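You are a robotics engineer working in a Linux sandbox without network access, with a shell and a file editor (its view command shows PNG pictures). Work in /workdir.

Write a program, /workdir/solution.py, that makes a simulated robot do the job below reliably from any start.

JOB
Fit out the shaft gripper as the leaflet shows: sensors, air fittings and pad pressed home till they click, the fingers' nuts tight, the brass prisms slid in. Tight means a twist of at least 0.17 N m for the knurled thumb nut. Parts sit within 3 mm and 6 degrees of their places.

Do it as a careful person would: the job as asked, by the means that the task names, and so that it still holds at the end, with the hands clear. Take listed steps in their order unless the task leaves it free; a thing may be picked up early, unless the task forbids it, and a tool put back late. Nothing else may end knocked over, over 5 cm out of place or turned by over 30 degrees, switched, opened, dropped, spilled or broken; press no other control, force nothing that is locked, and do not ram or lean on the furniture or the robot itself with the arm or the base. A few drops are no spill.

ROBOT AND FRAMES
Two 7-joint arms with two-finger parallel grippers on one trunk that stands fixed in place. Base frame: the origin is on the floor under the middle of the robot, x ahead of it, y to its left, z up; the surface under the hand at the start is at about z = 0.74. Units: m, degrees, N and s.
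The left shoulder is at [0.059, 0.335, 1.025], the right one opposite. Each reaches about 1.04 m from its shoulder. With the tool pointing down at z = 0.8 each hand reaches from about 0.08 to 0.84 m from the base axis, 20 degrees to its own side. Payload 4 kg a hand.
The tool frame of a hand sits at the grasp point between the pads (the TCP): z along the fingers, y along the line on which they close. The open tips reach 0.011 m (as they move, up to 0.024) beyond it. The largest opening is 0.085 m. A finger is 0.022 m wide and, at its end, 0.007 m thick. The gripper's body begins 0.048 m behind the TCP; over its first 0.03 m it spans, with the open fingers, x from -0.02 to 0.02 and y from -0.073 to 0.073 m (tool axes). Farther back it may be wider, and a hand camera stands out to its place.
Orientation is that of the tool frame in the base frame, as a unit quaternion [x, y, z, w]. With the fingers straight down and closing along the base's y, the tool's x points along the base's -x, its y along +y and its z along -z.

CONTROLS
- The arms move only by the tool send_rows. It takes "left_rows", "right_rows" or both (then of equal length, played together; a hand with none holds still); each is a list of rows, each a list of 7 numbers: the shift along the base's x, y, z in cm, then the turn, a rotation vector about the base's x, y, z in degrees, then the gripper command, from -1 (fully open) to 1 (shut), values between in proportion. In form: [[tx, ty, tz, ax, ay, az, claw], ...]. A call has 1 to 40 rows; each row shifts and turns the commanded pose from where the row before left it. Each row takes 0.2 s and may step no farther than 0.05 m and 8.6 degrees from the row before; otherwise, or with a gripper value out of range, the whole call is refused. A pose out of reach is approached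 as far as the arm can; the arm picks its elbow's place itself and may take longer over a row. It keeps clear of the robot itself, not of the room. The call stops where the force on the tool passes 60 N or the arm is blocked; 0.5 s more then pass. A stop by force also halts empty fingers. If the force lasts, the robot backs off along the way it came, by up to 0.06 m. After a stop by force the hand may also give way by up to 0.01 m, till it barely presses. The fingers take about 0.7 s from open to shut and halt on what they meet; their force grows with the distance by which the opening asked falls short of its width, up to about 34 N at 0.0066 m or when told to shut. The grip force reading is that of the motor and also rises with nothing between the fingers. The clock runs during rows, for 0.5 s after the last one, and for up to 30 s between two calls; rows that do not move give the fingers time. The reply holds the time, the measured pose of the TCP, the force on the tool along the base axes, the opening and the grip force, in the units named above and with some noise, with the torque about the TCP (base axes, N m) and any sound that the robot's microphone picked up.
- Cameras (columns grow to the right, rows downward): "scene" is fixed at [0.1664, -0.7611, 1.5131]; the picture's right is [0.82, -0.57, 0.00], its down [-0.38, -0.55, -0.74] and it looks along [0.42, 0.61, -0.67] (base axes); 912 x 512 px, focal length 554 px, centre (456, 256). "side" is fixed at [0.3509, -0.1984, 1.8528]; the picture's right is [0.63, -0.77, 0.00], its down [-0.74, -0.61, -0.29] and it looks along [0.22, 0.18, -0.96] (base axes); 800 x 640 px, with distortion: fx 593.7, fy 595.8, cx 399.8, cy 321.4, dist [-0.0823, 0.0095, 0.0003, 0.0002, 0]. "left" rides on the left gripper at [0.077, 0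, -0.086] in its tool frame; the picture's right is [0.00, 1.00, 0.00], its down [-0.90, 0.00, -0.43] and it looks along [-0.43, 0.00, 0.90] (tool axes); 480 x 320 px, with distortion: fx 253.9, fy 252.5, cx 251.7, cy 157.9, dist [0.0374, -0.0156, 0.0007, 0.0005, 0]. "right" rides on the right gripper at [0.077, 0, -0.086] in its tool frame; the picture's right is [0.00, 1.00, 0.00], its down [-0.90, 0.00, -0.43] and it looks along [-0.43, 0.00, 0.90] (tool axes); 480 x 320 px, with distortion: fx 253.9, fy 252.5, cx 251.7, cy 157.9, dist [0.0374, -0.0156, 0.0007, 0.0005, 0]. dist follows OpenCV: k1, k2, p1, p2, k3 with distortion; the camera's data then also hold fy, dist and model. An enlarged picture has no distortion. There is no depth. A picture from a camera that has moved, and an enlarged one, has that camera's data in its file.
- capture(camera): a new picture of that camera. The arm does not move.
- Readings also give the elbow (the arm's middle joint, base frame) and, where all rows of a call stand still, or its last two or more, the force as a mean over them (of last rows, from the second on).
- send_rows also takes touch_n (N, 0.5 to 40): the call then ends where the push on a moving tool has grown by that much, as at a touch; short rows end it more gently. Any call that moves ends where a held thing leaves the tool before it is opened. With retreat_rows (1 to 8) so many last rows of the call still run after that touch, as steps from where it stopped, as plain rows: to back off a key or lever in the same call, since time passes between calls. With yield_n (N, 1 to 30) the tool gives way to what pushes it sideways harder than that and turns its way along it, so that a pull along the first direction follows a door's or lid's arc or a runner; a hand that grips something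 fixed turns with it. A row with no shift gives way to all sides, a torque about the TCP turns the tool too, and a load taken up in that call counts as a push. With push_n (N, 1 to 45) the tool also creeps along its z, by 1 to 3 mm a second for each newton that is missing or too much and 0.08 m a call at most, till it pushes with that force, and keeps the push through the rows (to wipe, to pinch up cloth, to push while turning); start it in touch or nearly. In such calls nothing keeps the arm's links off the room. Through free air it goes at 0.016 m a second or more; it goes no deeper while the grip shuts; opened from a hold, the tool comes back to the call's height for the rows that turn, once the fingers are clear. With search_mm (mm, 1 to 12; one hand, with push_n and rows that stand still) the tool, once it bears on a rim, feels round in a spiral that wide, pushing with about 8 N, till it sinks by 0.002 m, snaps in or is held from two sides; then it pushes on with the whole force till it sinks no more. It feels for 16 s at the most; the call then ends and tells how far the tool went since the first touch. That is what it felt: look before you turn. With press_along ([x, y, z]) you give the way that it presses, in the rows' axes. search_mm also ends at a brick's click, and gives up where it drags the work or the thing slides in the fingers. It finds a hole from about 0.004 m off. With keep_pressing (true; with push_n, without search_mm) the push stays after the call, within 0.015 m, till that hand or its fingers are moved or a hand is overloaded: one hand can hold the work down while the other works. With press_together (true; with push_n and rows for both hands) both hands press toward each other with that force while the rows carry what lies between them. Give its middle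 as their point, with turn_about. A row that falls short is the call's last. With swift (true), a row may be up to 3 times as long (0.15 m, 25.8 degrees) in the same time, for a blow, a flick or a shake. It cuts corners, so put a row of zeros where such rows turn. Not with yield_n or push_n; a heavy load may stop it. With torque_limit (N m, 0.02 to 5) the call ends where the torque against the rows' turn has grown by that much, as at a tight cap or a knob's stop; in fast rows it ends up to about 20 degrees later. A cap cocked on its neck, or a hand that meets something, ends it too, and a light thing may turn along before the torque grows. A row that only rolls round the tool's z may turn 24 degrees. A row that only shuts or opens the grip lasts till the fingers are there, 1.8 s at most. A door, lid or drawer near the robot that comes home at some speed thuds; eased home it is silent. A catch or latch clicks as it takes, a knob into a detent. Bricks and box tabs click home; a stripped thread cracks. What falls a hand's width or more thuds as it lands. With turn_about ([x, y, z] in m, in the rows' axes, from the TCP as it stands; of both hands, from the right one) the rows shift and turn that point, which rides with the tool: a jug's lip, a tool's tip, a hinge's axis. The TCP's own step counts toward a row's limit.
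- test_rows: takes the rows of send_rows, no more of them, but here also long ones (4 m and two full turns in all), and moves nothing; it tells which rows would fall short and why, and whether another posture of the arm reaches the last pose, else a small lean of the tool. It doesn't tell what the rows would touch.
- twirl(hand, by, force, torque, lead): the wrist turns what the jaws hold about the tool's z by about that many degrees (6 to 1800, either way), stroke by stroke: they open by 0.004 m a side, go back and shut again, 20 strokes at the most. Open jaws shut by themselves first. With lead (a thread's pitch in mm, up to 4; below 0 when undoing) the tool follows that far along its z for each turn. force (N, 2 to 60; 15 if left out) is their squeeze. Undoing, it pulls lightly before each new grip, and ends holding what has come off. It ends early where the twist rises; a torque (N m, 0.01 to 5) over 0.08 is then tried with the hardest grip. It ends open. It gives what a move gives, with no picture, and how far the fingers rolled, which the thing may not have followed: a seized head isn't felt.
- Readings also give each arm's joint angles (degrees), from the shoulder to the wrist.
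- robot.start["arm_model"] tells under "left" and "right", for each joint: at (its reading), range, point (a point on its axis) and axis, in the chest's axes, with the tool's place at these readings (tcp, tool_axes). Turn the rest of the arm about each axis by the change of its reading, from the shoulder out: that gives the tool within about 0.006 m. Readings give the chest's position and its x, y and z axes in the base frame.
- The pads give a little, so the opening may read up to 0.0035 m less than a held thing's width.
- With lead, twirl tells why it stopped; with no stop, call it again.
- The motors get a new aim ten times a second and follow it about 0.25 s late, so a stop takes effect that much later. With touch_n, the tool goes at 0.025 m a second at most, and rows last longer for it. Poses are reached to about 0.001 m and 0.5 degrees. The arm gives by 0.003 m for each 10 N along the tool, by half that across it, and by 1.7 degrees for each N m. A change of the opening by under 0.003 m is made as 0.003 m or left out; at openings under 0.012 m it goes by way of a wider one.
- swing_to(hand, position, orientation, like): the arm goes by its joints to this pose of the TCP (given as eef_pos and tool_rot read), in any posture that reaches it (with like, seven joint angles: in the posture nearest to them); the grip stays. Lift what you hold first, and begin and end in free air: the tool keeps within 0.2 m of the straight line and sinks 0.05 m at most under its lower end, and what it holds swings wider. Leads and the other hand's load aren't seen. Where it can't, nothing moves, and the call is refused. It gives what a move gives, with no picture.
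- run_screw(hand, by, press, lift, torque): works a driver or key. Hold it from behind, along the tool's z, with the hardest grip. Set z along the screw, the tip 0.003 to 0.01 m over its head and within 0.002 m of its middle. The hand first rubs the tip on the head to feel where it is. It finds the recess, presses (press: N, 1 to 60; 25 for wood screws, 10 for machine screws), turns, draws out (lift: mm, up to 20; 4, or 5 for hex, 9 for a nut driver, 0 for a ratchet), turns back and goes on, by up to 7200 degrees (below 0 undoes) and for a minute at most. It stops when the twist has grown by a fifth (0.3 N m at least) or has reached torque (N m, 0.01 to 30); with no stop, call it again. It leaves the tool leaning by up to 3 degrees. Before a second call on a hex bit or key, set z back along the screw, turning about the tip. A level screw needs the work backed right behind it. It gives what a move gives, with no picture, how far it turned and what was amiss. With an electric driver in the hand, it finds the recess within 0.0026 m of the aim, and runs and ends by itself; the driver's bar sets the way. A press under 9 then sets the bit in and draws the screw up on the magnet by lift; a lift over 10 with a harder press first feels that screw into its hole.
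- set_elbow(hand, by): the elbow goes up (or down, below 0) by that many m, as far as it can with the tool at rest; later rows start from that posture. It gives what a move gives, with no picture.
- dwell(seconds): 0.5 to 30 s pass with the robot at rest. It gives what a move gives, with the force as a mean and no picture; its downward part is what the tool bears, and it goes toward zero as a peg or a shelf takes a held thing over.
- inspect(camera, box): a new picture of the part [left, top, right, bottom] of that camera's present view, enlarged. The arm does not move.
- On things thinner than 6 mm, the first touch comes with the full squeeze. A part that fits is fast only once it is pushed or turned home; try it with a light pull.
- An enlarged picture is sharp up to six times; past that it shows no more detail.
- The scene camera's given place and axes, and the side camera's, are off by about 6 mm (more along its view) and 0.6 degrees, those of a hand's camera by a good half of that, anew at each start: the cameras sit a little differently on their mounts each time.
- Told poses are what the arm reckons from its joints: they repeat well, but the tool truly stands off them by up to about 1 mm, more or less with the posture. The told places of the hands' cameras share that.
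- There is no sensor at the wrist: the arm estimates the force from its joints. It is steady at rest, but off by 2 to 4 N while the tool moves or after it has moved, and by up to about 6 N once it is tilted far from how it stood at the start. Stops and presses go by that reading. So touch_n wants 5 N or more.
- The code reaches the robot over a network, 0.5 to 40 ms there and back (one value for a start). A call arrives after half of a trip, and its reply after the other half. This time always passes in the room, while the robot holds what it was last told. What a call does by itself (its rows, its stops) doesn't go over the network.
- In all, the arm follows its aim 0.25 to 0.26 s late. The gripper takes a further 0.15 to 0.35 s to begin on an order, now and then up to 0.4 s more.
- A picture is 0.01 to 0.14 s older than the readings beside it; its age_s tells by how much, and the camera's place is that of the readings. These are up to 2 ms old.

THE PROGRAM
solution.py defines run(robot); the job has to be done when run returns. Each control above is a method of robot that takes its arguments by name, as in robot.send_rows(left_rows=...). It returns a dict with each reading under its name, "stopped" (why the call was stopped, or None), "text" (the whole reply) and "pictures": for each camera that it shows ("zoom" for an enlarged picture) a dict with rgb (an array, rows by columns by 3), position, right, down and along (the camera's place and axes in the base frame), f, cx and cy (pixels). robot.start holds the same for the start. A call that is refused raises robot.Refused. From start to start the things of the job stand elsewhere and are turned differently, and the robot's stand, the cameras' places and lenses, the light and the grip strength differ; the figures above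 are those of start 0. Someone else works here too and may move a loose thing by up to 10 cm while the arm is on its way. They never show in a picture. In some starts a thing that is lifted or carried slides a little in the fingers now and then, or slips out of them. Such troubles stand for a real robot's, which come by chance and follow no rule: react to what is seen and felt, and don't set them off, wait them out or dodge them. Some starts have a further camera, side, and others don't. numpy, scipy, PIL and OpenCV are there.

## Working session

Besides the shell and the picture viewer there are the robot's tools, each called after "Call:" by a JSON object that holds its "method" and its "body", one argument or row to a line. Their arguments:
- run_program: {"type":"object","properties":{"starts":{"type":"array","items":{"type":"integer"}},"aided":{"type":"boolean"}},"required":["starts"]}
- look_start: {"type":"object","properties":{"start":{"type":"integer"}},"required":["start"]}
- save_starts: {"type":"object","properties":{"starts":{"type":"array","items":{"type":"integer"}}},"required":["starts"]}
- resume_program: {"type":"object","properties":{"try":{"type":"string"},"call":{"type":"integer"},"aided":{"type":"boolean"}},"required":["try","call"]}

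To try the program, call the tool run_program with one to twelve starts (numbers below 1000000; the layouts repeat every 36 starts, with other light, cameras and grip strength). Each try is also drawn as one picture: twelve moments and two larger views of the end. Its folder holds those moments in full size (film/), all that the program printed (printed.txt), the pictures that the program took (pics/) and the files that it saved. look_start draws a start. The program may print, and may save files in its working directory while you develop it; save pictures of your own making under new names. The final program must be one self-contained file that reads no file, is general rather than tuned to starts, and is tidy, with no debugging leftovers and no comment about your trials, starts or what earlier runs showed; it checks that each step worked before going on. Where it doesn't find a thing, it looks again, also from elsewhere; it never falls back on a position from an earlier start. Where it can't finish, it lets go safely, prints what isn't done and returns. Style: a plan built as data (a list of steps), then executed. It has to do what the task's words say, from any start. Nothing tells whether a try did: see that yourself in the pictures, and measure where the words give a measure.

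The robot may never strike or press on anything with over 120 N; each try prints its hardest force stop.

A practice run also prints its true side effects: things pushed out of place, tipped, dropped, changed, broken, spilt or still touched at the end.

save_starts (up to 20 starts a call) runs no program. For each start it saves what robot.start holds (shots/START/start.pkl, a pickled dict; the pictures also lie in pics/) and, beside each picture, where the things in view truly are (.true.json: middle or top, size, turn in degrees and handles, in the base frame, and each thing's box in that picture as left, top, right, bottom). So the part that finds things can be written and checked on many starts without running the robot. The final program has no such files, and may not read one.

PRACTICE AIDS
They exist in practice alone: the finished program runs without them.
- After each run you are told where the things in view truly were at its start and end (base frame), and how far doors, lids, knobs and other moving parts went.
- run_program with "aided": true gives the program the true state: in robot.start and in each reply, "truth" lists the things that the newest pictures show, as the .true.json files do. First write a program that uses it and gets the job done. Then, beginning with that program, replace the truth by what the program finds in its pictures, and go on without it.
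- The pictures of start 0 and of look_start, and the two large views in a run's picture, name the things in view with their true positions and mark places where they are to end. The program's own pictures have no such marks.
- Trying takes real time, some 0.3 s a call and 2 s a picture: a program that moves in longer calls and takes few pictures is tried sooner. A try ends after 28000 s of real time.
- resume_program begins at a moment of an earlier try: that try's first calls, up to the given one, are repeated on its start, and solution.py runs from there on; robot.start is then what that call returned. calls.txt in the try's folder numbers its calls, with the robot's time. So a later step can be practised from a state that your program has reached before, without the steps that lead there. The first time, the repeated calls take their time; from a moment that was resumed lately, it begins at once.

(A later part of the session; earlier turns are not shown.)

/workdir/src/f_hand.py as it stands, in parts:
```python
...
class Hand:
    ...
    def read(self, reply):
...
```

Call:
{"method": "run_program", "body": {
  "starts": [52,53,54,55,56,57,58,59,60,61]
}}

```text
start 52: the program ran to its end; ended at 1989 s after 1152 calls; force stops 0; side effects: none; picture: runs/022_start52/film.png
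truly, at the start (base frame, m): gripper finger middle [0.865, 0.334, 0.776], turned 139.0 degrees; prism insert middle [0.619, -0.233, 0.758], turned 100.0 degrees; gripper finger middle [0.511, -0.017, 0.776], turned -7.0 degrees; prism insert middle [0.527, -0.292, 0.758], turned -179.0 degrees; gripper finger middle [0.44, 0.243, 0.776], turned -167.0 degrees; prism insert middle [0.599, -0.325, 0.758], turned 173.0 degrees; gripper finger middle [0.556, 0.424, 0.776], turned 37.0 degrees; prism insert middle [0.502, -0.368, 0.758], turned 72.0 degrees; knurled thumb nut middle [0.645, 0.181, 0.752], turned -86.0 degrees; knurled thumb nut middle [0.654, 0.32, 0.752], turned -10.0 degrees; knurled thumb nut middle [0.714, 0.394, 0.752], turned 114.0 degrees; knurled thumb nut middle [0.751, 0.248, 0.752], turned -52.0 degrees; proximity sensor middle [0.745, -0.17, 0.775], turned -81.0 degrees; throttle valve middle [0.566, -0.15, 0.758], turned 49.0 degrees; air silencer middle [0.734, -0.396, 0.76], turned -143.0 degrees; proximity sensor middle [0.753, -0.225, 0.775], turned -81.0 degrees
truly, at the end (base frame, m): gripper finger middle [0.645, -0.051, 0.836], turned 90.0 degrees; prism insert middle [0.717, -0.009, 0.854], turned 90.0 degrees; gripper finger middle [0.645, 0.091, 0.836], turned -90.0 degrees; prism insert middle [0.717, 0.049, 0.854], turned -90.0 degrees; gripper finger middle [0.717, -0.051, 0.836], turned 90.0 degrees; prism insert middle [0.645, 0.05, 0.854], turned -90.0 degrees; gripper finger middle [0.717, 0.091, 0.836], turned -90.0 degrees; prism insert middle [0.645, -0.009, 0.854], turned 90.0 degrees; knurled thumb nut middle [0.717, -0.073, 0.824], turned -164.0 degrees; knurled thumb nut middle [0.717, 0.113, 0.824], turned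 -105.0 degrees; knurled thumb nut middle [0.645, 0.113, 0.824], turned -10.0 degrees; knurled thumb nut middle [0.645, -0.073, 0.824], turned -40.0 degrees; proximity sensor middle [0.681, -0.042, 0.823], turned -59.0 degrees; throttle valve middle [0.599, 0.045, 0.788], turned 79.0 degrees; air silencer middle [0.599, 0.095, 0.791], turned -145.0 degrees; proximity sensor middle [0.681, 0.082, 0.823], turned -60.0 degrees

start 53: the program ran to its end; ended at 2971 s after 1586 calls; force stops 0; side effects: none; picture: runs/022_start53/film.png
truly, at the start (base frame, m): gripper finger middle [0.672, 0.329, 0.776], turned -56.0 degrees; prism insert middle [0.854, -0.372, 0.758], turned -157.0 degrees; gripper finger middle [0.395, 0.33, 0.776], turned 98.0 degrees; prism insert middle [0.316, -0.159, 0.758], turned 128.0 degrees; gripper finger middle [0.657, 0.207, 0.776], turned 81.0 degrees; prism insert middle [0.602, -0.171, 0.758], turned 72.0 degrees; gripper finger middle [0.808, 0.297, 0.776], turned -156.0 degrees; prism insert middle [0.497, -0.157, 0.758], turned 172.0 degrees; knurled thumb nut middle [0.5, 0.246, 0.752], turned 34.0 degrees; knurled thumb nut middle [0.751, 0.174, 0.752], turned -7.0 degrees; knurled thumb nut middle [0.534, 0.369, 0.752], turned 150.0 degrees; knurled thumb nut middle [0.583, 0.312, 0.752], turned -122.0 degrees; proximity sensor middle [0.674, -0.203, 0.775], turned -56.0 degrees; throttle valve middle [0.475, 0.005, 0.758], turned -32.0 degrees; air silencer middle [0.462, -0.051, 0.76], turned 57.0 degrees; proximity sensor middle [0.705, -0.25, 0.775], turned -56.0 degrees
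truly, at the end (base frame, m): gripper finger middle [0.666, 0.09, 0.836], turned -90.0 degrees; prism insert middle [0.593, -0.01, 0.854], turned 91.0 degrees; gripper finger middle [0.594, -0.051, 0.836], turned 90.0 degrees; prism insert middle [0.666, 0.049, 0.854], turned -90.0 degrees; gripper finger middle [0.666, -0.051, 0.836], turned 90.0 degrees; prism insert middle [0.594, 0.049, 0.854], turned -91.0 degrees; gripper finger middle [0.594, 0.091, 0.836], turned -90.0 degrees; prism insert middle [0.666, -0.01, 0.854], turned 90.0 degrees; knurled thumb nut middle [0.594, -0.073, 0.824], turned -19.0 degrees; knurled thumb nut middle [0.666, -0.074, 0.824], turned -113.0 degrees; knurled thumb nut middle [0.595, 0.113, 0.824], turned 28.0 degrees; knurled thumb nut middle [0.667, 0.112, 0.824], turned 114.0 degrees; proximity sensor middle [0.63, -0.042, 0.823], turned -50.0 degrees; throttle valve middle [0.548, -0.005, 0.788], turned -62.0 degrees; air silencer middle [0.548, 0.095, 0.791], turned 102.0 degrees; proximity sensor middle [0.63, 0.082, 0.823], turned -30.0 degrees

start 54: the program ran to its end; ended at 1989 s after 1135 calls; force stops 0; side effects: none; picture: runs/022_start54/film.png
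truly, at the start (base frame, m): gripper finger middle [0.33, 0.206, 0.776], turned 48.0 degrees; prism insert middle [0.515, -0.107, 0.758], turned 64.0 degrees; gripper finger middle [0.664, 0.272, 0.776], turned 43.0 degrees; prism insert middle [0.766, -0.077, 0.758], turned 139.0 degrees; gripper finger middle [0.533, 0.445, 0.776], turned -73.0 degrees; prism insert middle [0.565, -0.115, 0.758], turned -18.0 degrees; gripper finger middle [0.471, 0.247, 0.776], turned -47.0 degrees; prism insert middle [0.881, -0.169, 0.758], turned -172.0 degrees; knurled thumb nut middle [0.74, 0.526, 0.752], turned 54.0 degrees; knurled thumb nut middle [0.657, 0.388, 0.752], turned 3.0 degrees; knurled thumb nut middle [0.679, 0.496, 0.752], turned 81.0 degrees; knurled thumb nut middle [0.853, 0.384, 0.752], turned 122.0 degrees; proximity sensor middle [0.686, -0.112, 0.775], turned -128.0 degrees; throttle valve middle [0.437, 0.131, 0.758], turned -50.0 degrees; air silencer middle [0.355, -0.216, 0.76], turned 141.0 degrees; proximity sensor middle [0.652, -0.156, 0.775], turned -128.0 degrees
truly, at the end (base frame, m): gripper finger middle [0.595, -0.001, 0.836], turned 90.0 degrees; prism insert middle [0.667, 0.041, 0.854], turned 90.0 degrees; gripper finger middle [0.667, -0.001, 0.836], turned 90.0 degrees; prism insert middle [0.595, 0.099, 0.854], turned -90.0 degrees; gripper finger middle [0.667, 0.141, 0.836], turned -90.0 degrees; prism insert middle [0.667, 0.099, 0.854], turned -90.0 degrees; gripper finger middle [0.595, 0.141, 0.836], turned -90.0 degrees; prism insert middle [0.595, 0.041, 0.854], turned 91.0 degrees; knurled thumb nut middle [0.595, 0.163, 0.824], turned -84.0 degrees; knurled thumb nut middle [0.667, -0.023, 0.824], turned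 -118.0 degrees; knurled thumb nut middle [0.667, 0.163, 0.824], turned -58.0 degrees; knurled thumb nut middle [0.595, -0.023, 0.824], turned 18.0 degrees; proximity sensor middle [0.631, 0.132, 0.823], turned -105.0 degrees; throttle valve middle [0.549, 0.095, 0.788], turned -34.0 degrees; air silencer middle [0.549, 0.145, 0.791], turned -160.0 degrees; proximity sensor middle [0.631, 0.008, 0.823], turned -120.0 degrees

start 55: the program ran to its end; ended at 2085 s after 1190 calls; force stops 0; side effects: none; picture: runs/022_start55/film.png
truly, at the start (base frame, m): gripper finger middle [0.863, 0.258, 0.776], turned 35.0 degrees; prism insert middle [0.574, -0.226, 0.758], turned 95.0 degrees; gripper finger middle [0.402, 0.394, 0.776], turned 155.0 degrees; prism insert middle [0.75, -0.176, 0.758], turned -28.0 degrees; gripper finger middle [0.604, 0.199, 0.776], turned 42.0 degrees; prism insert middle [0.863, -0.331, 0.758], turned 161.0 degrees; gripper finger middle [0.629, 0.419, 0.776], turned -57.0 degrees; prism insert middle [0.49, -0.414, 0.758], turned 14.0 degrees; knurled thumb nut middle [0.731, -0.031, 0.752], turned -174.0 degrees; knurled thumb nut middle [0.442, 0.111, 0.752], turned 100.0 degrees; knurled thumb nut middle [0.358, 0.136, 0.752], turned -108.0 degrees; knurled thumb nut middle [0.389, 0.213, 0.752], turned 82.0 degrees; proximity sensor middle [0.73, -0.281, 0.775], turned -95.0 degrees; throttle valve middle [0.755, -0.078, 0.758], turned 169.0 degrees; air silencer middle [0.385, -0.181, 0.76], turned 175.0 degrees; proximity sensor middle [0.725, -0.337, 0.775], turned -95.0 degrees
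truly, at the end (base frame, m): gripper finger middle [0.595, -0.101, 0.836], turned 90.0 degrees; prism insert middle [0.667, 0.0, 0.854], turned -90.0 degrees; gripper finger middle [0.596, 0.041, 0.836], turned -90.0 degrees; prism insert middle [0.595, 0.0, 0.854], turned -90.0 degrees; gripper finger middle [0.667, -0.101, 0.836], turned 90.0 degrees; prism insert middle [0.595, -0.059, 0.854], turned 90.0 degrees; gripper finger middle [0.667, 0.041, 0.836], turned -90.0 degrees; prism insert middle [0.667, -0.059, 0.854], turned 90.0 degrees; knurled thumb nut middle [0.595, -0.123, 0.824], turned -167.0 degrees; knurled thumb nut middle [0.667, 0.063, 0.824], turned 0.0 degrees; knurled thumb nut middle [0.595, 0.063, 0.824], turned -120.0 degrees; knurled thumb nut middle [0.667, -0.123, 0.824], turned 73.0 degrees; proximity sensor middle [0.631, -0.092, 0.823], turned -74.0 degrees; throttle valve middle [0.549, -0.055, 0.788], turned 157.0 degrees; air silencer middle [0.549, 0.045, 0.791], turned -125.0 degrees; proximity sensor middle [0.631, 0.032, 0.823], turned -60.0 degrees

start 56: the program ran to its end; ended at 1960 s after 1144 calls; force stops 0; side effects: none; picture: runs/022_start56/film.png
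truly, at the start (base frame, m): gripper finger middle [0.441, 0.302, 0.776], turned -108.0 degrees; prism insert middle [0.57, -0.284, 0.758], turned -96.0 degrees; gripper finger middle [0.474, 0.145, 0.776], turned -155.0 degrees; prism insert middle [0.627, -0.179, 0.758], turned 62.0 degrees; gripper finger middle [0.453, 0.425, 0.776], turned 142.0 degrees; prism insert middle [0.754, -0.212, 0.758], turned 146.0 degrees; gripper finger middle [0.607, 0.448, 0.776], turned -103.0 degrees; prism insert middle [0.658, -0.266, 0.758], turned -160.0 degrees; knurled thumb nut middle [0.754, 0.47, 0.752], turned 169.0 degrees; knurled thumb nut middle [0.572, 0.278, 0.752], turned -6.0 degrees; knurled thumb nut middle [0.605, 0.232, 0.752], turned 120.0 degrees; knurled thumb nut middle [0.722, 0.23, 0.752], turned -140.0 degrees; proximity sensor middle [0.691, -0.148, 0.775], turned -90.0 degrees; throttle valve middle [0.534, -0.392, 0.758], turned -54.0 degrees; air silencer middle [0.777, -0.298, 0.76], turned 105.0 degrees; proximity sensor middle [0.691, -0.204, 0.775], turned -90.0 degrees
truly, at the end (base frame, m): gripper finger middle [0.667, 0.141, 0.836], turned -90.0 degrees; prism insert middle [0.667, 0.04, 0.854], turned 90.0 degrees; gripper finger middle [0.595, -0.001, 0.836], turned 90.0 degrees; prism insert middle [0.595, 0.041, 0.854], turned 90.0 degrees; gripper finger middle [0.667, -0.001, 0.836], turned 90.0 degrees; prism insert middle [0.595, 0.099, 0.854], turned -90.0 degrees; gripper finger middle [0.595, 0.141, 0.836], turned -90.0 degrees; prism insert middle [0.667, 0.099, 0.854], turned -90.0 degrees; knurled thumb nut middle [0.667, 0.163, 0.824], turned 27.0 degrees; knurled thumb nut middle [0.667, -0.023, 0.824], turned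 -102.0 degrees; knurled thumb nut middle [0.595, -0.023, 0.824], turned 53.0 degrees; knurled thumb nut middle [0.595, 0.163, 0.824], turned 92.0 degrees; proximity sensor middle [0.631, 0.132, 0.823], turned -60.0 degrees; throttle valve middle [0.549, 0.045, 0.788], turned -99.0 degrees; air silencer middle [0.549, -0.005, 0.791], turned 105.0 degrees; proximity sensor middle [0.631, 0.008, 0.823], turned -74.0 degrees

start 57: the program ran to its end; ended at 2051 s after 1217 calls; force stops 0; side effects: none; picture: runs/022_start57/film.png
truly, at the start (base frame, m): gripper finger middle [0.532, 0.345, 0.776], turned 35.0 degrees; prism insert middle [0.481, -0.087, 0.758], turned -12.0 degrees; gripper finger middle [0.465, 0.168, 0.776], turned 111.0 degrees; prism insert middle [0.394, -0.179, 0.758], turned -39.0 degrees; gripper finger middle [0.459, -0.013, 0.776], turned -150.0 degrees; prism insert middle [0.696, -0.285, 0.758], turned 103.0 degrees; gripper finger middle [0.509, 0.538, 0.776], turned 108.0 degrees; prism insert middle [0.396, -0.347, 0.758], turned 29.0 degrees; knurled thumb nut middle [0.744, 0.188, 0.752], turned 114.0 degrees; knurled thumb nut middle [0.373, 0.226, 0.752], turned -116.0 degrees; knurled thumb nut middle [0.769, 0.434, 0.752], turned -59.0 degrees; knurled thumb nut middle [0.674, 0.302, 0.752], turned -9.0 degrees; proximity sensor middle [0.557, -0.144, 0.775], turned -57.0 degrees; throttle valve middle [0.479, 0.084, 0.758], turned -52.0 degrees; air silencer middle [0.674, -0.202, 0.76], turned -123.0 degrees; proximity sensor middle [0.587, -0.191, 0.775], turned -57.0 degrees
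truly, at the end (base frame, m): gripper finger middle [0.595, 0.141, 0.836], turned -90.0 degrees; prism insert middle [0.667, 0.041, 0.854], turned 90.0 degrees; gripper finger middle [0.595, -0.001, 0.836], turned 90.0 degrees; prism insert middle [0.667, 0.099, 0.854], turned -90.0 degrees; gripper finger middle [0.667, 0.141, 0.836], turned -90.0 degrees; prism insert middle [0.596, 0.099, 0.854], turned -90.0 degrees; gripper finger middle [0.667, -0.001, 0.836], turned 90.0 degrees; prism insert middle [0.595, 0.041, 0.854], turned 90.0 degrees; knurled thumb nut middle [0.595, -0.023, 0.824], turned 49.0 degrees; knurled thumb nut middle [0.667, -0.023, 0.824], turned -120.0 degrees; knurled thumb nut middle [0.595, 0.163, 0.824], turned 160.0 degrees; knurled thumb nut middle [0.667, 0.163, 0.824], turned -135.0 degrees; proximity sensor middle [0.631, 0.132, 0.823], turned -30.0 degrees; throttle valve middle [0.549, 0.095, 0.788], turned -37.0 degrees; air silencer middle [0.549, 0.145, 0.791], turned -138.0 degrees; proximity sensor middle [0.631, 0.008, 0.823], turned -45.0 degrees

start 58: the program ran to its end; ended at 1898 s after 1082 calls; force stops 0; side effects: none; picture: runs/022_start58/film.png
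truly, at the start (base frame, m): gripper finger middle [0.855, 0.188, 0.776], turned -77.0 degrees; prism insert middle [0.55, -0.422, 0.758], turned -95.0 degrees; gripper finger middle [0.589, 0.068, 0.776], turned 93.0 degrees; prism insert middle [0.494, -0.236, 0.758], turned 124.0 degrees; gripper finger middle [0.615, 0.23, 0.776], turned 156.0 degrees; prism insert middle [0.618, -0.321, 0.758], turned 99.0 degrees; gripper finger middle [0.42, 0.179, 0.776], turned -134.0 degrees; prism insert middle [0.555, -0.328, 0.758], turned -58.0 degrees; knurled thumb nut middle [0.632, 0.354, 0.752], turned 14.0 degrees; knurled thumb nut middle [0.381, 0.067, 0.752], turned 9.0 degrees; knurled thumb nut middle [0.745, 0.084, 0.752], turned 114.0 degrees; knurled thumb nut middle [0.696, 0.112, 0.752], turned -87.0 degrees; proximity sensor middle [0.704, -0.385, 0.775], turned -96.0 degrees; throttle valve middle [0.409, -0.587, 0.758], turned -100.0 degrees; air silencer middle [0.512, -0.47, 0.76], turned -80.0 degrees; proximity sensor middle [0.698, -0.441, 0.775], turned -96.0 degrees
truly, at the end (base frame, m): gripper finger middle [0.595, -0.201, 0.836], turned 90.0 degrees; prism insert middle [0.667, -0.101, 0.854], turned -90.0 degrees; gripper finger middle [0.667, -0.201, 0.836], turned 90.0 degrees; prism insert middle [0.595, -0.159, 0.854], turned 90.0 degrees; gripper finger middle [0.595, -0.059, 0.836], turned -90.0 degrees; prism insert middle [0.595, -0.101, 0.854], turned -90.0 degrees; gripper finger middle [0.667, -0.059, 0.836], turned -90.0 degrees; prism insert middle [0.667, -0.159, 0.854], turned 90.0 degrees; knurled thumb nut middle [0.595, -0.037, 0.824], turned -107.0 degrees; knurled thumb nut middle [0.667, -0.037, 0.824],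 turned 24.0 degrees; knurled thumb nut middle [0.595, -0.223, 0.824], turned 24.0 degrees; knurled thumb nut middle [0.667, -0.223, 0.824], turned -59.0 degrees; proximity sensor middle [0.631, -0.068, 0.823], turned -60.0 degrees; throttle valve middle [0.549, -0.155, 0.788], turned -56.0 degrees; air silencer middle [0.549, -0.055, 0.791], turned -64.0 degrees; proximity sensor middle [0.631, -0.192, 0.823], turned -75.0 degrees

start 59: the program ran to its end; ended at 2819 s after 1554 calls; force stops 0; side effects: none; picture: runs/022_start59/film.png
truly, at the start (base frame, m): gripper finger middle [0.615, 0.249, 0.776], turned 148.0 degrees; prism insert middle [0.314, -0.072, 0.758], turned -178.0 degrees; gripper finger middle [0.402, 0.385, 0.776], turned -155.0 degrees; prism insert middle [0.542, -0.169, 0.758], turned -43.0 degrees; gripper finger middle [0.462, 0.085, 0.776], turned 164.0 degrees; prism insert middle [0.719, -0.273, 0.758], turned -150.0 degrees; gripper finger middle [0.569, 0.352, 0.776], turned -133.0 degrees; prism insert middle [0.616, -0.22, 0.758], turned -92.0 degrees; knurled thumb nut middle [0.669, 0.329, 0.752], turned -78.0 degrees; knurled thumb nut middle [0.486, 0.434, 0.752], turned 19.0 degrees; knurled thumb nut middle [0.776, 0.179, 0.752], turned -55.0 degrees; knurled thumb nut middle [0.7, 0.428, 0.752], turned 75.0 degrees; proximity sensor middle [0.754, -0.13, 0.775], turned -91.0 degrees; throttle valve middle [0.627, -0.35, 0.758], turned -94.0 degrees; air silencer middle [0.446, -0.116, 0.76], turned -179.0 degrees; proximity sensor middle [0.752, -0.186, 0.775], turned -91.0 degrees
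truly, at the end (base frame, m): gripper finger middle [0.666, -0.002, 0.836], turned 90.0 degrees; prism insert middle [0.666, 0.04, 0.854], turned 90.0 degrees; gripper finger middle [0.594, -0.001, 0.836], turned 90.0 degrees; prism insert middle [0.667, 0.099, 0.854], turned -90.0 degrees; gripper finger middle [0.594, 0.141, 0.836], turned -90.0 degrees; prism insert middle [0.594, 0.099, 0.854], turned -90.0 degrees; gripper finger middle [0.666, 0.141, 0.836], turned -90.0 degrees; prism insert middle [0.594, 0.041, 0.854], turned 90.0 degrees; knurled thumb nut middle [0.666, 0.162, 0.824], turned 161.0 degrees; knurled thumb nut middle [0.666, -0.024, 0.824], turned -86.0 degrees; knurled thumb nut middle [0.594, -0.023, 0.824], turned -98.0 degrees; knurled thumb nut middle [0.594, 0.163, 0.824], turned -81.0 degrees; proximity sensor middle [0.63, 0.008, 0.823], turned -71.0 degrees; throttle valve middle [0.548, 0.095, 0.788], turned -79.0 degrees; air silencer middle [0.548, 0.145, 0.791], turned -134.0 degrees; proximity sensor middle [0.63, 0.132, 0.823], turned -60.0 degrees

start 60: the program ran to its end; ended at 2109 s after 1164 calls; force stops 0; side effects: none; picture: runs/022_start60/film.png
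truly, at the start (base frame, m): gripper finger middle [0.542, 0.176, 0.776], turned -166.0 degrees; prism insert middle [0.505, -0.325, 0.758], turned 115.0 degrees; gripper finger middle [0.355, 0.302, 0.776], turned 164.0 degrees; prism insert middle [0.406, -0.335, 0.758], turned -168.0 degrees; gripper finger middle [0.646, 0.179, 0.776], turned -147.0 degrees; prism insert middle [0.579, -0.337, 0.758], turned 87.0 degrees; gripper finger middle [0.531, 0.263, 0.776], turned -174.0 degrees; prism insert middle [0.63, -0.209, 0.758], turned 152.0 degrees; knurled thumb nut middle [0.519, 0.417, 0.752], turned 105.0 degrees; knurled thumb nut middle [0.699, 0.331, 0.752], turned 83.0 degrees; knurled thumb nut middle [0.846, 0.353, 0.752], turned -148.0 degrees; knurled thumb nut middle [0.722, 0.145, 0.752], turned -44.0 degrees; proximity sensor middle [0.643, -0.271, 0.775], turned -93.0 degrees; throttle valve middle [0.623, -0.414, 0.758], turned 126.0 degrees; air silencer middle [0.455, -0.486, 0.76], turned -40.0 degrees; proximity sensor middle [0.64, -0.327, 0.775], turned -93.0 degrees
truly, at the end (base frame, m): gripper finger middle [0.595, 0.041, 0.836], turned -90.0 degrees; prism insert middle [0.667, -0.001, 0.854], turned -90.0 degrees; gripper finger middle [0.667, -0.101, 0.836], turned 90.0 degrees; prism insert middle [0.596, -0.001, 0.854], turned -90.0 degrees; gripper finger middle [0.667, 0.041, 0.836], turned -90.0 degrees; prism insert middle [0.595, -0.059, 0.854], turned 89.0 degrees; gripper finger middle [0.595, -0.101, 0.836], turned 89.0 degrees; prism insert middle [0.667, -0.059, 0.854], turned 90.0 degrees; knurled thumb nut middle [0.595, 0.063, 0.824], turned -35.0 degrees; knurled thumb nut middle [0.667, -0.123, 0.824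], turned 123.0 degrees; knurled thumb nut middle [0.595, -0.123, 0.824], turned 90.0 degrees; knurled thumb nut middle [0.667, 0.063, 0.824], turned -120.0 degrees; proximity sensor middle [0.631, -0.092, 0.823], turned -75.0 degrees; throttle valve middle [0.549, -0.055, 0.788], turned -175.0 degrees; air silencer middle [0.549, 0.045, 0.791], turned -25.0 degrees; proximity sensor middle [0.631, 0.032, 0.823], turned -60.0 degrees

start 61: the program ran to its end; ended at 1949 s after 1121 calls; force stops 0; side effects: none; picture: runs/022_start61/film.png
truly, at the start (base frame, m): gripper finger middle [0.663, 0.34, 0.776], turned -137.0 degrees; prism insert middle [0.539, 0.168, 0.758], turned -56.0 degrees; gripper finger middle [0.449, 0.19, 0.776], turned -167.0 degrees; prism insert middle [0.607, -0.327, 0.758], turned -174.0 degrees; gripper finger middle [0.764, 0.226, 0.776], turned -5.0 degrees; prism insert middle [0.616, -0.258, 0.758], turned -74.0 degrees; gripper finger middle [0.618, 0.249, 0.776], turned -137.0 degrees; prism insert middle [0.458, -0.136, 0.758], turned 169.0 degrees; knurled thumb nut middle [0.584, 0.39, 0.752], turned -154.0 degrees; knurled thumb nut middle [0.52, 0.109, 0.752], turned -85.0 degrees; knurled thumb nut middle [0.783, -0.006, 0.752], turned 162.0 degrees; knurled thumb nut middle [0.526, 0.275, 0.752], turned 57.0 degrees; proximity sensor middle [0.802, -0.113, 0.775], turned -102.0 degrees; throttle valve middle [0.727, -0.308, 0.758], turned 93.0 degrees; air silencer middle [0.617, -0.451, 0.76], turned -115.0 degrees; proximity sensor middle [0.791, -0.168, 0.775], turned -102.0 degrees
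truly, at the end (base frame, m): gripper finger middle [0.645, 0.091, 0.836], turned -90.0 degrees; prism insert middle [0.645, 0.049, 0.854], turned -90.0 degrees; gripper finger middle [0.717, -0.051, 0.836], turned 90.0 degrees; prism insert middle [0.717, -0.009, 0.854], turned 90.0 degrees; gripper finger middle [0.645, -0.051, 0.836], turned 90.0 degrees; prism insert middle [0.645, -0.009, 0.854], turned 90.0 degrees; gripper finger middle [0.717, 0.091, 0.836], turned -90.0 degrees; prism insert middle [0.717, 0.049, 0.854], turned -90.0 degrees; knurled thumb nut middle [0.717, 0.113, 0.824], turned 85.0 degrees; knurled thumb nut middle [0.717, -0.073, 0.824], turned -70.0 degrees; knurled thumb nut middle [0.645, 0.113, 0.824], turned 160.0 degrees; knurled thumb nut middle [0.645, -0.073, 0.824], turned -94.0 degrees; proximity sensor middle [0.681, -0.042, 0.823], turned -90.0 degrees; throttle valve middle [0.599, 0.045, 0.788], turned 109.0 degrees; air silencer middle [0.599, -0.055, 0.791], turned 169.0 degrees; proximity sensor middle [0.681, 0.082, 0.823], turned -90.0 degrees
```

```bash
cd /workdir; dev/L 022 '|TROUBLE'; grep -h twists runs/022*/printed.txt | sed 's/.*twists//' | tr '\n' ' '; grep -c "HEARD.*\(snap\|click\)" runs/022*/printed.txt | tr '\n' ' '; grep -h HEARD runs/022*/printed.txt | sed 's/.*HEARD//; s/[0-9.]\+//g' | sort | uniq -c
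```

```text
== 022_start52
868 STOPPED  10 (left hand): the held thing left the tool
868 TROUBLE the thumb nut slipped out of the jaws
1088 STOPPED  5 (right hand): the held thing left the tool
1088 TROUBLE the prism slipped out of the jaws
1152 ALLDONE 0
== 022_start53
82 FOUND [4, 4, 1, 2, 2, 3, 2]
906 STUDY 170 2 [0 0 .752] 0 .0 .0
915 STUDY 173 3 [.623 .067 .809] 75 .27 .64
934 STUDY 184 2 [.637 -.031 .811] 74 .32 .55
943 STUDY 187 2 [.678 .054 .812] 92 .41 .57
957 STUDY 193 2 [.601 -.003 .851] 100 .28 .78
978 STUDY 204 2 [.594 .052 .842] 77 .42 .32
998 STOPPED  5 (left hand): the held thing left the tool
998 TROUBLE the thumb nut slipped out of the jaws
1254 TROUBLE the nut is not tight
1371 TROUBLE the nut is not tight
1526 STOPPED  5 (right hand): the held thing left the tool
1526 TROUBLE the prism slipped out of the jaws
1558 STOPPED  4 (right hand): the held thing left the tool
1558 TROUBLE the prism slipped out of the jaws
1586 ALLDONE 0
== 022_start54
89 FOUND [4, 4, 1, 2, 2, 3, 2]
260 STOPPED  12 (right hand): the held thing left the tool
260 TROUBLE the silencer slipped out of the jaws
724 STOPPED  4 (left hand): the held thing left the tool
724 TROUBLE the thumb nut slipped out of the jaws
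1135 ALLDONE 0
== 022_start55
1039 STOPPED  7 (right hand): the held thing left the tool
1039 TROUBLE the prism slipped out of the jaws
1050 TROUBLE the prism is not between the jaws
1060 TROUBLE the jaws met something on the way down
1067 TROUBLE the jaws met something on the way down
1069 TROUBLE the right arm stopped: right hand out of reach, approached as far as the arm can: row 6 (row 6: joint 7 at its end (1 is at the shoulder); short by .003 m and 6.0 degrees)
1077 STOPPED  5 (right hand): the held thing left the tool
1077 TROUBLE the prism slipped out of the jaws
1190 ALLDONE 0
== 022_start56
91 TROUBLE the pad is no longer where it was
1144 ALLDONE 0
== 022_start57
85 FOUND [4, 4, 1, 2, 2, 3, 2]
200 TROUBLE the throttle valve is no longer where it was
867 STUDY 175 3 [.594 .092 .859] 81 .3 .64
902 STUDY 195 2 [.62 .125 .798] 75 .39 .19
1217 ALLDONE 0
== 022_start58
1082 ALLDONE 0
== 022_start59
895 TROUBLE the nut is not tight
1008 TROUBLE the nut is not tight
1121 TROUBLE the nut is not tight
1234 TROUBLE the nut is not tight
1513 TROUBLE the prism is no longer where it was
1554 ALLDONE 0
== 022_start60
154 TROUBLE the throttle valve is no longer where it was
195 STOPPED  15 (right hand): the held thing left the tool
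195 TROUBLE the throttle valve slipped out of the jaws
364 STOPPED  11 (left hand): the held thing left the tool
364 TROUBLE the finger slipped out of the jaws
394 STOPPED  11 (left hand): the held thing left the tool
394 TROUBLE the thumb nut slipped out of the jaws
419 STOPPED  19 (right hand): the held thing left the tool
419 TROUBLE the thumb nut slipped out of the jaws
1164 ALLDONE 0
== 022_start61
200 TROUBLE the throttle valve is no longer where it was
307 MAKE WAY thumb nut
1121 ALLDONE 0
 [0.137 0.19  0.29 ]  [0.232 0.13 ]  [0.208 0.228]  [0.142 0.237]  [0.093 0.217 0.138 0.2   0.237]  [0.272 0.215]  [0.238 0.235]  [ 0.037 -0.052 -0.007  0.043  0.015  0.008]  [0.017 0.065 0.033 0.177 0.108 0.222]  [0.162 0.165 0.143 0.215]  [0.132 0.193 0.197]  [0.182 0.168]  [0.22  0.213]  [0.192 0.197]  [0.235 0.415]  [0.367 0.26 ]  [0.215 0.283]  [0.358 0.375]  [0.277 0.268]  [0.19 0.23]  [0.23  0.185]  [0.162 0.335]  [0.232 0.163]  [0.22 0.17]  [0.298 0.277]  [0.222 0.21 ]  [0.202 0.288]  [0.253 0.192]  [0.143 0.292]  [0.162 0.212]  [0.133 0.263]  [0.215 0.23 ]  [-0.068 -0.04   0.01   0.152 -0.058  0.018]  [0.037 0.177 0.137 0.185 0.25  0.207]  [0.105 0.208 0.148 0.218 0.168 0.15 ]  [0.127 0.185 0.17  0.103 0.132 0.147]  [0.177 0.125 0.213]  [0.237 0.157]  [0.21  0.252]  [0.217 0.15 ]  [0.183 0.083 0.262]  [0.202 0.178]  [0.235 0.228]  [0.16  0.265]  [0.162 0.237]  [0.21 0.22] runs/022_start52/printed.txt:7 runs/022_start53/printed.txt:7 runs/022_start54/printed.txt:7 runs/022_start55/printed.txt:7 runs/022_start56/printed.txt:7 runs/022_start57/printed.txt:7 runs/022_start58/printed.txt:7 runs/022_start59/printed.txt:7 runs/022_start60/printed.txt:7 runs/022_start61/printed.txt:7      70  snap
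      4  thud
```

```bash
cd /workdir/dev && cat t_tq.py t_nut.py | head -30; cat > t_tw.py <<'EOF'
import pickle,glob,re,sys,numpy as np
np.set_printoptions(suppress=True,precision=2,linewidth=200)
for d in sorted(glob.glob('/workdir/runs/'+sys.argv[1]+'*')):
    C=pickle.load(open(d+'/log.pkl','rb'))[4]; L=open(d+'/printed.txt').read()
    st=re.findall(r'\[(\d+) .*stroke (\w+) (\d+) (\d+)',L); tw=re.findall(r'\[(\d+) .*twists \[(.*)\]',L)
    for (a,h,n,lean),(b,t) in zip(st,tw):
        t=np.array(t.split(),float); cs=C[int(a):int(b)]
        g=[r[h+'_gripper_force'] for n_,k,r in cs if n_=='send_rows' and k[h+'_rows'][-1][6]>.99]
        o=[r[h+'_opening'] for n_,k,r in cs if n_=='send_rows' and k[h+'_rows'][-1][6]>.99]
        F=np.array([r[h+'_wrist_force'] for n_,k,r in cs[-16:-10]]).mean(0)-np.array([r[h+'_wrist_force'] for n_,k,r in cs[-8:-2]]).mean(0)
        print(d[-2:],a,h[0],n,lean,'grip %.0f'%np.mean(g),'op %.1f'%(1000*np.mean(o)),'tw %.2f'%t.mean(),len(t),F)
EOF
python t_tw.py 022
```

```text
from lib import *
for r in ('015_start9','015_start14','014_start3','014_start1'):
    R=Run(r); out=[]
    for i,(n,k,rep) in enumerate(R.CALLS):
        if n!='send_rows': continue
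        h='left' if 'left_rows' in k else 'right'; rows=np.array(k[h+'_rows'])
        turn=rows[:,5].sum()
        if rows[0,6]>.99 and abs(rep[h+'_opening']-.0246)<.002 and turn<-3 and abs(rows[:,2].sum())<.6 and abs(rep[h+'_eef_pos'][2]-.85)<.02:
            out.append((i,h,round(turn),rep[h+'_ft_torque'][2],R.CALLS[i-1][2][h+'_ft_torque'][2],k.get('torque_limit')))
    print(r,len(out))
    print(' '.join(f"{o[2]}:{o[3]:.2f}({o[4]:.2f})" for o in out[:70]))
from lib import *
for s in (1,3,9,12):
    C=pickle.load(open(f'/workdir/runs/014_start{s}/log.pkl','rb'))[4]
    stops=[n for n,(f,k,r) in enumerate(C) if 'torque grew' in (r.get('stopped') or '')]
    n0=stops[-1]; h='left' if 'left_rows' in C[n0][1] else 'right'; out=[]
    for f,k,r in C[n0:n0+22]:
        if f=='send_rows':
            T=pose(r[h+'_eef_pos']); T[:3,:3]=Rotation.from_quat(r[h+'_tool_rot']).as_matrix(); last=r
        elif 'truth' in r:
            t=min([x for x in r['truth'] if 'nut' in x['name']],key=lambda x:norm(x['centre']-T[:3,3]))
            out.append((round(lean_and_yaw(T)[1]),round(t['yaw']),last[h+'_ft_torque'][2]))
    print(s,h,C[n0][2][h+'_gripper_force'],out)
    tq=[r[h+'_ft_torque'][2] for f,k,r in C[n0-90:n0] if 'torque_limit' in k]; print('   free strokes: mean %.2f sd %.2f'%(np.mean(tq),np.std(tq)))
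print(C[n0][2]); print({x['name'] for x in r.get('truth',[])},[x for x in C[n0+1][2]['truth'] if len(x)>6][:2])
52 367 l 7 0 grip 40 op 24.8 tw 0.21 3 [-0.52 -0.18 -0.2 ]
52 543 r 6 10 grip 40 op 24.7 tw 0.18 2 [ 0.78 -0.65  0.35]
52 723 l 7 0 grip 40 op 24.8 tw 0.22 2 [0.93 0.23 0.53]
52 924 r 7 0 grip 40 op 24.8 tw 0.19 2 [-1.43 -0.1   0.52]
53 377 l 7 0 grip 28 op 24.6 tw 0.18 5 [ 1.87 -0.58  0.35]
53 588 r 7 0 grip 28 op 24.9 tw 0.24 2 [-1.17 -0.8   0.48]
53 747 r 7 0 grip 28 op 24.5 tw 0.24 2 [ 1.22  0.45 -0.2 ]
53 1048 l 7 0 grip 28 op 24.5 tw 0.01 6 [-0.87 -2.58 -0.25]
53 1257 l 7 0 grip 28 op 24.6 tw 0.10 6 [ 2.55  0.48 -0.65]
53 1374 l 7 0 grip 28 op 24.8 tw 0.17 4 [ 1.7  -0.23 -0.8 ]
54 403 l 7 0 grip 38 op 24.8 tw 0.17 3 [-0.    0.13 -0.05]
54 578 r 7 0 grip 38 op 24.7 tw 0.17 2 [1.05 0.15 1.02]
54 751 l 7 0 grip 38 op 24.8 tw 0.22 2 [1.7  0.82 0.17]
54 908 l 7 0 grip 38 op 24.8 tw 0.19 2 [-0.48  0.3  -0.02]
55 367 l 7 0 grip 41 op 25.0 tw 0.32 2 [-0.23 -0.15  0.1 ]
55 527 r 7 0 grip 41 op 25.0 tw 0.31 2 [ 0.5  -0.   -0.02]
55 684 r 7 0 grip 41 op 24.6 tw 0.25 2 [ 0.1   0.18 -1.03]
55 855 r 7 0 grip 41 op 24.8 tw 0.37 2 [ 2.12 -0.42  2.52]
56 385 l 7 0 grip 41 op 24.8 tw 0.27 2 [ 0.02 -0.27  0.48]
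56 549 r 7 0 grip 41 op 24.8 tw 0.21 2 [-0.13 -0.25  0.92]
56 709 l 7 0 grip 41 op 24.8 tw 0.21 2 [0.5  0.23 0.63]
56 872 l 7 0 grip 41 op 24.8 tw 0.25 2 [-0.4  -0.08  0.23]
57 394 l 7 0 grip 35 op 24.5 tw 0.20 2 [0.38 0.43 0.18]
57 552 r 7 0 grip 35 op 24.8 tw 0.20 2 [ 0.88  1.08 -0.05]
57 712 l 7 0 grip 35 op 24.6 tw 0.29 2 [-0.37 -0.02 -0.42]
57 942 l 7 0 grip 35 op 24.8 tw 0.22 2 [-0.4  0.  -0.1]
58 377 r 7 0 grip 31 op 24.7 tw 0.24 2 [ 1.6   0.52 -0.5 ]
58 536 r 7 0 grip 31 op 24.6 tw 0.22 2 [-0.98 -0.27  0.12]
58 696 l 7 0 grip 31 op 24.6 tw 0.22 2 [-0.27 -0.12  0.5 ]
58 855 r 7 0 grip 31 op 24.7 tw 0.19 2 [ 0.88 -0.67 -0.32]
59 369 l 7 0 grip 37 op 24.6 tw 0.20 2 [ 0.42 -0.23 -0.6 ]
59 531 r 7 0 grip 37 op 24.5 tw 0.22 2 [ 0.82 -0.03  0.48]
59 689 l 7 0 grip 37 op 24.6 tw 0.00 6 [-0.6   0.65  0.43]
59 898 l 7 0 grip 37 op 24.7 tw 0.17 6 [ 0.22 -0.6  -0.1 ]
59 1011 l 7 0 grip 37 op 24.7 tw 0.17 6 [ 1.12  0.27 -0.25]
59 1124 l 7 0 grip 37 op 24.7 tw 0.14 6 [ 1.65 -0.15 -0.1 ]
59 1237 l 7 0 grip 37 op 24.7 tw 0.17 3 [ 0.2  -0.23  0.27]
59 1315 l 7 0 grip 37 op 24.8 tw 0.20 2 [ 0.28 -1.38  0.03]
60 456 l 7 0 grip 40 op 24.8 tw 0.23 2 [-0.8   0.27  0.45]
60 616 r 7 0 grip 40 op 24.7 tw 0.18 2 [0.33 0.28 0.35]
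60 777 r 7 0 grip 40 op 24.8 tw 0.18 3 [ 1.85  0.22 -0.2 ]
60 953 r 7 0 grip 40 op 24.7 tw 0.19 2 [0.6  0.23 0.15]
61 393 l 7 0 grip 30 op 24.8 tw 0.23 2 [-0.47 -0.22 -0.27]
61 551 r 6 5 grip 30 op 24.7 tw 0.21 2 [-3.1  -0.4   0.37]
61 729 l 7 0 grip 30 op 24.7 tw 0.20 2 [ 0.88  0.2  -0.17]
61 889 r 7 0 grip 30 op 24.7 tw 0.21 2 [0.43 0.1  1.3 ]
```

```bash
cd /workdir && cat dev/t6.py dev/t7.py dev/t8.py; for r in 015_start9 015_start14 016_start7 017_start7; do echo == $r; grep -v "^truly\|^start\|better\|body \|watch\|pre \|   \[" runs/$r/printed.txt | tail -22 | cut -c1-220; done
```

```text
def after_strokes(self,hand,step,stroke):
    def body():
        self.follow_body([hand.look()],12)
    body()
    if PLAN.index(step)!=12: return
    for k in range(8):
        b=hand.pose; t=hand.torque[2]
        stop=hand.send(hand.steps_through([turned(hand.pose,(0,0,-5),(self.body@step.seat)[:3,3])],turn_pace=2)+[np.zeros(6)]*2)
        note('more',wdelta(b,hand.pose),t,hand.torque[2]); body()
        note([x for x in CALLS[-1][2].get('truth',[]) if 'nut' in x['name'] and x['centre'][2]>.8])
Fitter.after_strokes=after_strokes
def run(robot):
    W=Fitter(Spy(robot))
    try:
        W.survey(); dump(W)
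        note('FOUND',[(k.name,sum(t.kind is k for t in W.loose)) for k in KINDS])
        for i,step in enumerate(PLAN):
            if i in(13,14): continue
            ok=W.carry_out(step); dump(W)
            if not ok: note('FAILED',step); break
    except Exception: traceback.print_exc(file=sys.stdout)
    dump(W); print(' '*3000)
def after_strokes(self,hand,step,stroke):
    c=(self.body@step.seat)[:3,3]
    def yaw():
        hand.look(c,.05); return min([x for x in CALLS[-1][2]['truth'] if 'nut' in x['name']],key=lambda x:norm(x['centre']-c))['yaw']
    y0=yaw(); note('EXP grip',CALLS[-2][2][hand.name+'_gripper_force'])
    for lim,pace in ((.15,1),(.2,1),(.25,1),(.3,1),(.3,1),(.35,1),(.4,1),(.5,1),(.4,3),(.5,3),(.6,3),(.5,8.5),(.7,8.5)):
        hand.set_opening(.031); hand.move(self.body@stroke[0]); hand.set_opening(0)
        b=hand.pose; t=hand.torque[2]
        stop=hand.send(hand.steps_through(list(self.body@stroke[1:3]),turn_pace=pace),torque_limit=lim); t1=hand.torque[2]
        note('EXP',lim,pace,'stop' if stop else '-',round(-turn_between(b,hand.pose)[2]),round(wrap(y0-yaw())),t,t1)
Fitter.after_strokes=after_strokes
def run(robot):
    W=Fitter(Spy(robot))
    try:
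        W.survey(); dump(W)
        note('FOUND',[(k.name,sum(t.kind is k for t in W.loose)) for k in KINDS])
        for i in (9,13):
            ok=W.carry_out(PLAN[i]); dump(W)
            if not ok: note('FAILED',i); break
    except Exception: traceback.print_exc(file=sys.stdout)
    dump(W); print(' '*3000)
def after_strokes(self,hand,step,stroke):
    for pace in (8.5,4,1,8.5,4,1):
        hand.set_opening(0)
        note('EXP',pace,round(self.sweep(hand,stroke,readings=6,pace=pace)-self.sweep(hand,stroke,readings=6,pace=pace),2))
Fitter.after_strokes=after_strokes
def run(robot):
    W=Fitter(Spy(robot))
    try:
        W.survey(); dump(W)
        note('FOUND',[(k.name,sum(t.kind is k for t in W.loose)) for k in KINDS])
        for i in (7,11):
            ok=W.carry_out(PLAN[i]); dump(W)
            if not ok: note('FAILED',i); break
    except Exception: traceback.print_exc(file=sys.stdout)
    dump(W); print(' '*3000)
ATTEMPTS=3
== 015_start9
[227 367s p72] STOPPED stopped in row 16 (right hand): the torque grew by the amount asked; the commanded pose is now the measured one
[228 367s p73] EXP 0.2 1 stop 13 15 -0.03 -0.05
[232 372s p73] STOPPED stopped in row 3 (right hand): the torque grew by the amount asked; the commanded pose is now the measured one
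[233 372s p74] EXP 0.25 1 stop 1 16 -0.01 -0.13
[237 383s p74] STOPPED stopped in row 24 (right hand): the torque grew by the amount asked; the commanded pose is now the measured one
[238 383s p75] EXP 0.3 1 stop 21 21 0.06 -0.01
[242 388s p75] STOPPED stopped in row 3 (right hand): the torque grew by the amount asked; the commanded pose is now the measured one
[243 388s p76] EXP 0.3 1 stop 1 22 -0.06 -0.11
[247 395s p76] STOPPED stopped in row 8 (right hand): the torque grew by the amount asked; the commanded pose is now the measured one
[248 395s p77] EXP 0.35 1 stop 5 26 -0.01 -0.11
[252 401s p77] STOPPED stopped in row 7 (right hand): the torque grew by the amount asked; the commanded pose is now the measured one
[253 401s p78] EXP 0.4 1 stop 4 27 0.06 0.01
[258 415s p79] EXP 0.5 1 - 30 30 0.01 0.29
[262 420s p79] STOPPED stopped in row 4 (right hand): the torque grew by the amount asked; the commanded pose is now the measured one
[263 420s p80] EXP 0.4 3 stop 4 30 -0.07 -0.14
[268 428s p81] EXP 0.5 3 - 30 31 0.03 0.25
[273 436s p82] EXP 0.6 3 - 30 32 -0.12 0.2
[277 441s p82] STOPPED stopped in row 3 (right hand): the torque grew by the amount asked; the commanded pose is now the measured one
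[278 441s p83] EXP 0.5 8.5 stop 9 32 -0.13 -0.16
[283 446s p84] EXP 0.7 8.5 - 30 33 -0.03 0.07
[286 449s p85] check 84 0.71 [-0.5  0.   0.  -0.1  0.3  0. ]
                                                                                                                                                                                                                            
== 015_start14
[221 362s p73] EXP grip 28.8
[225 371s p73] STOPPED stopped in row 20 (left hand): the torque grew by the amount asked; the commanded pose is now the measured one
[226 371s p74] EXP 0.15 1 stop 17 17 0.0 0.07
[230 376s p74] STOPPED stopped in row 3 (left hand): the torque grew by the amount asked; the commanded pose is now the measured one
[231 376s p75] EXP 0.2 1 stop 1 18 -0.02 -0.07
[235 381s p75] STOPPED stopped in row 3 (left hand): the torque grew by the amount asked; the commanded pose is now the measured one
[236 381s p76] EXP 0.25 1 stop 2 19 0.13 0.07
[240 387s p76] STOPPED stopped in row 8 (left hand): the torque grew by the amount asked; the commanded pose is now the measured one
[241 387s p77] EXP 0.3 1 stop 6 25 0.02 -0.01
[245 393s p77] STOPPED stopped in row 5 (left hand): the torque grew by the amount asked; the commanded pose is now the measured one
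[246 393s p78] EXP 0.3 1 stop 4 25 0.0 0.02
[251 406s p79] EXP 0.35 1 - 30 28 0.04 0.36
[256 420s p80] EXP 0.4 1 - 30 30 -0.09 0.26
[261 433s p81] EXP 0.5 1 - 29 32 -0.06 0.3
[266 441s p82] EXP 0.4 3 - 29 33 0.26 0.07
[270 448s p82] STOPPED stopped in row 6 (left hand): the torque grew by the amount asked; the commanded pose is now the measured one
[271 448s p83] EXP 0.5 3 stop 14 33 -0.04 0.07
[276 455s p84] EXP 0.6 3 - 29 34 -0.05 0.09
[281 462s p85] EXP 0.5 8.5 - 30 34 -0.01 0.24
[286 467s p86] EXP 0.7 8.5 - 30 35 -0.02 0.09
[289 470s p87] check 86 0.73 [ 0.3  0.2 -0.4  0.2 -0.6  0. ]
                                                                                                                                                                                                                            
== 016_start7
[5 5s p1] spot 0 0.76 0.85
Traceback (most recent call last):
  File "solution.py", line 1848, in run
    W.survey(); dump(W)
    ~~~~~~~~^^
  File "solution.py", line 1407, in survey
    self.calibrate(hand)
    ~~~~~~~~~~~~~~^^^^^^
  File "solution.py", line 1320, in calibrate
    x, _ = max((fit_edges(sightings, jaws_in_camera, sigma, (5, 3, 2, 1), np.array(guess) * MM) for guess in guesses),
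           ~~~^^^^^^^^^^^^^^^^^^^^^^^^^^^^^^^^^^^^^^^^^^^^^^^^^^^^^^^^^^^^^^^^^^^^^^^^^^^^^^^^^^^^^^^^^^^^^^^^^^^^^^^^
  File "solution.py", line 1320, in <genexpr>
    x, _ = max((fit_edges(sightings, jaws_in_camera, sigma, (5, 3, 2, 1), np.array(guess) * MM) for guess in guesses),
                ~~~~~~~~~^^^^^^^^^^^^^^^^^^^^^^^^^^^^^^^^^^^^^^^^^^^^^^^^^^^^^^^^^^^^^^^^^^^^^^
  File "solution.py", line 478, in fit_edges
    J = np.stack([(residuals(x + d) - r) / 1e-3 for d in np.diag(sigma * 1e-3)], axis=1)
                             ~~^~~
ValueError: operands could not be broadcast together with shapes (6,) (12,) 
                                                                                                                                                                                                                            
== 017_start7
[254 436s p76] sweep None [-0.13 -0.07 -0.02 -0.04 -0.19 -0.06]
[256 441s p76] twists [0.205 0.297]
[263 448s p76] sweep 8.5 [0.17 0.35 0.13 0.19 0.25 0.04]
[271 458s p76] sweep 8.5 [-0.08  0.03 -0.05  0.06 -0.09  0.11]
[273 462s p76] EXP 8.5 0.19
[280 472s p76] sweep 4 [0.16 0.33 0.08 0.14 0.28 0.27]
[288 485s p76] sweep 4 [ 0.11 -0.05  0.08 -0.08  0.06 -0.1 ]
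[290 489s p76] EXP 4 0.21
[297 512s p76] sweep 1 [0.19 0.32 0.14 0.21 0.4  0.28]
[305 540s p76] sweep 1 [ 0.04 -0.1   0.   -0.03  0.1  -0.03]
[307 544s p76] EXP 1 0.26
[314 551s p76] sweep 8.5 [0.21 0.4  0.18 0.38 0.23 0.28]
[322 561s p76] sweep 8.5 [-0.15  0.06 -0.08 -0.02  0.08 -0.05]
[324 565s p76] EXP 8.5 0.31
[331 575s p76] sweep 4 [0.36 0.34 0.09 0.22 0.34 0.26]
[339 589s p76] sweep 4 [ 0.01 -0.08 -0.16 -0.12 -0.1   0.02]
[341 593s p76] EXP 4 0.34
[348 617s p76] sweep 1 [0.26 0.27 0.25 0.26 0.11 0.32]
[356 644s p76] sweep 1 [-0.18  0.03 -0.12  0.13  0.06 -0.16]
[358 649s p76] EXP 1 0.29
[361 652s p77] check 76 0.69 [ 0.3  0.1 -0.8  0.  -1.1  0. ]
                                                                                                                                                                                                                            
```

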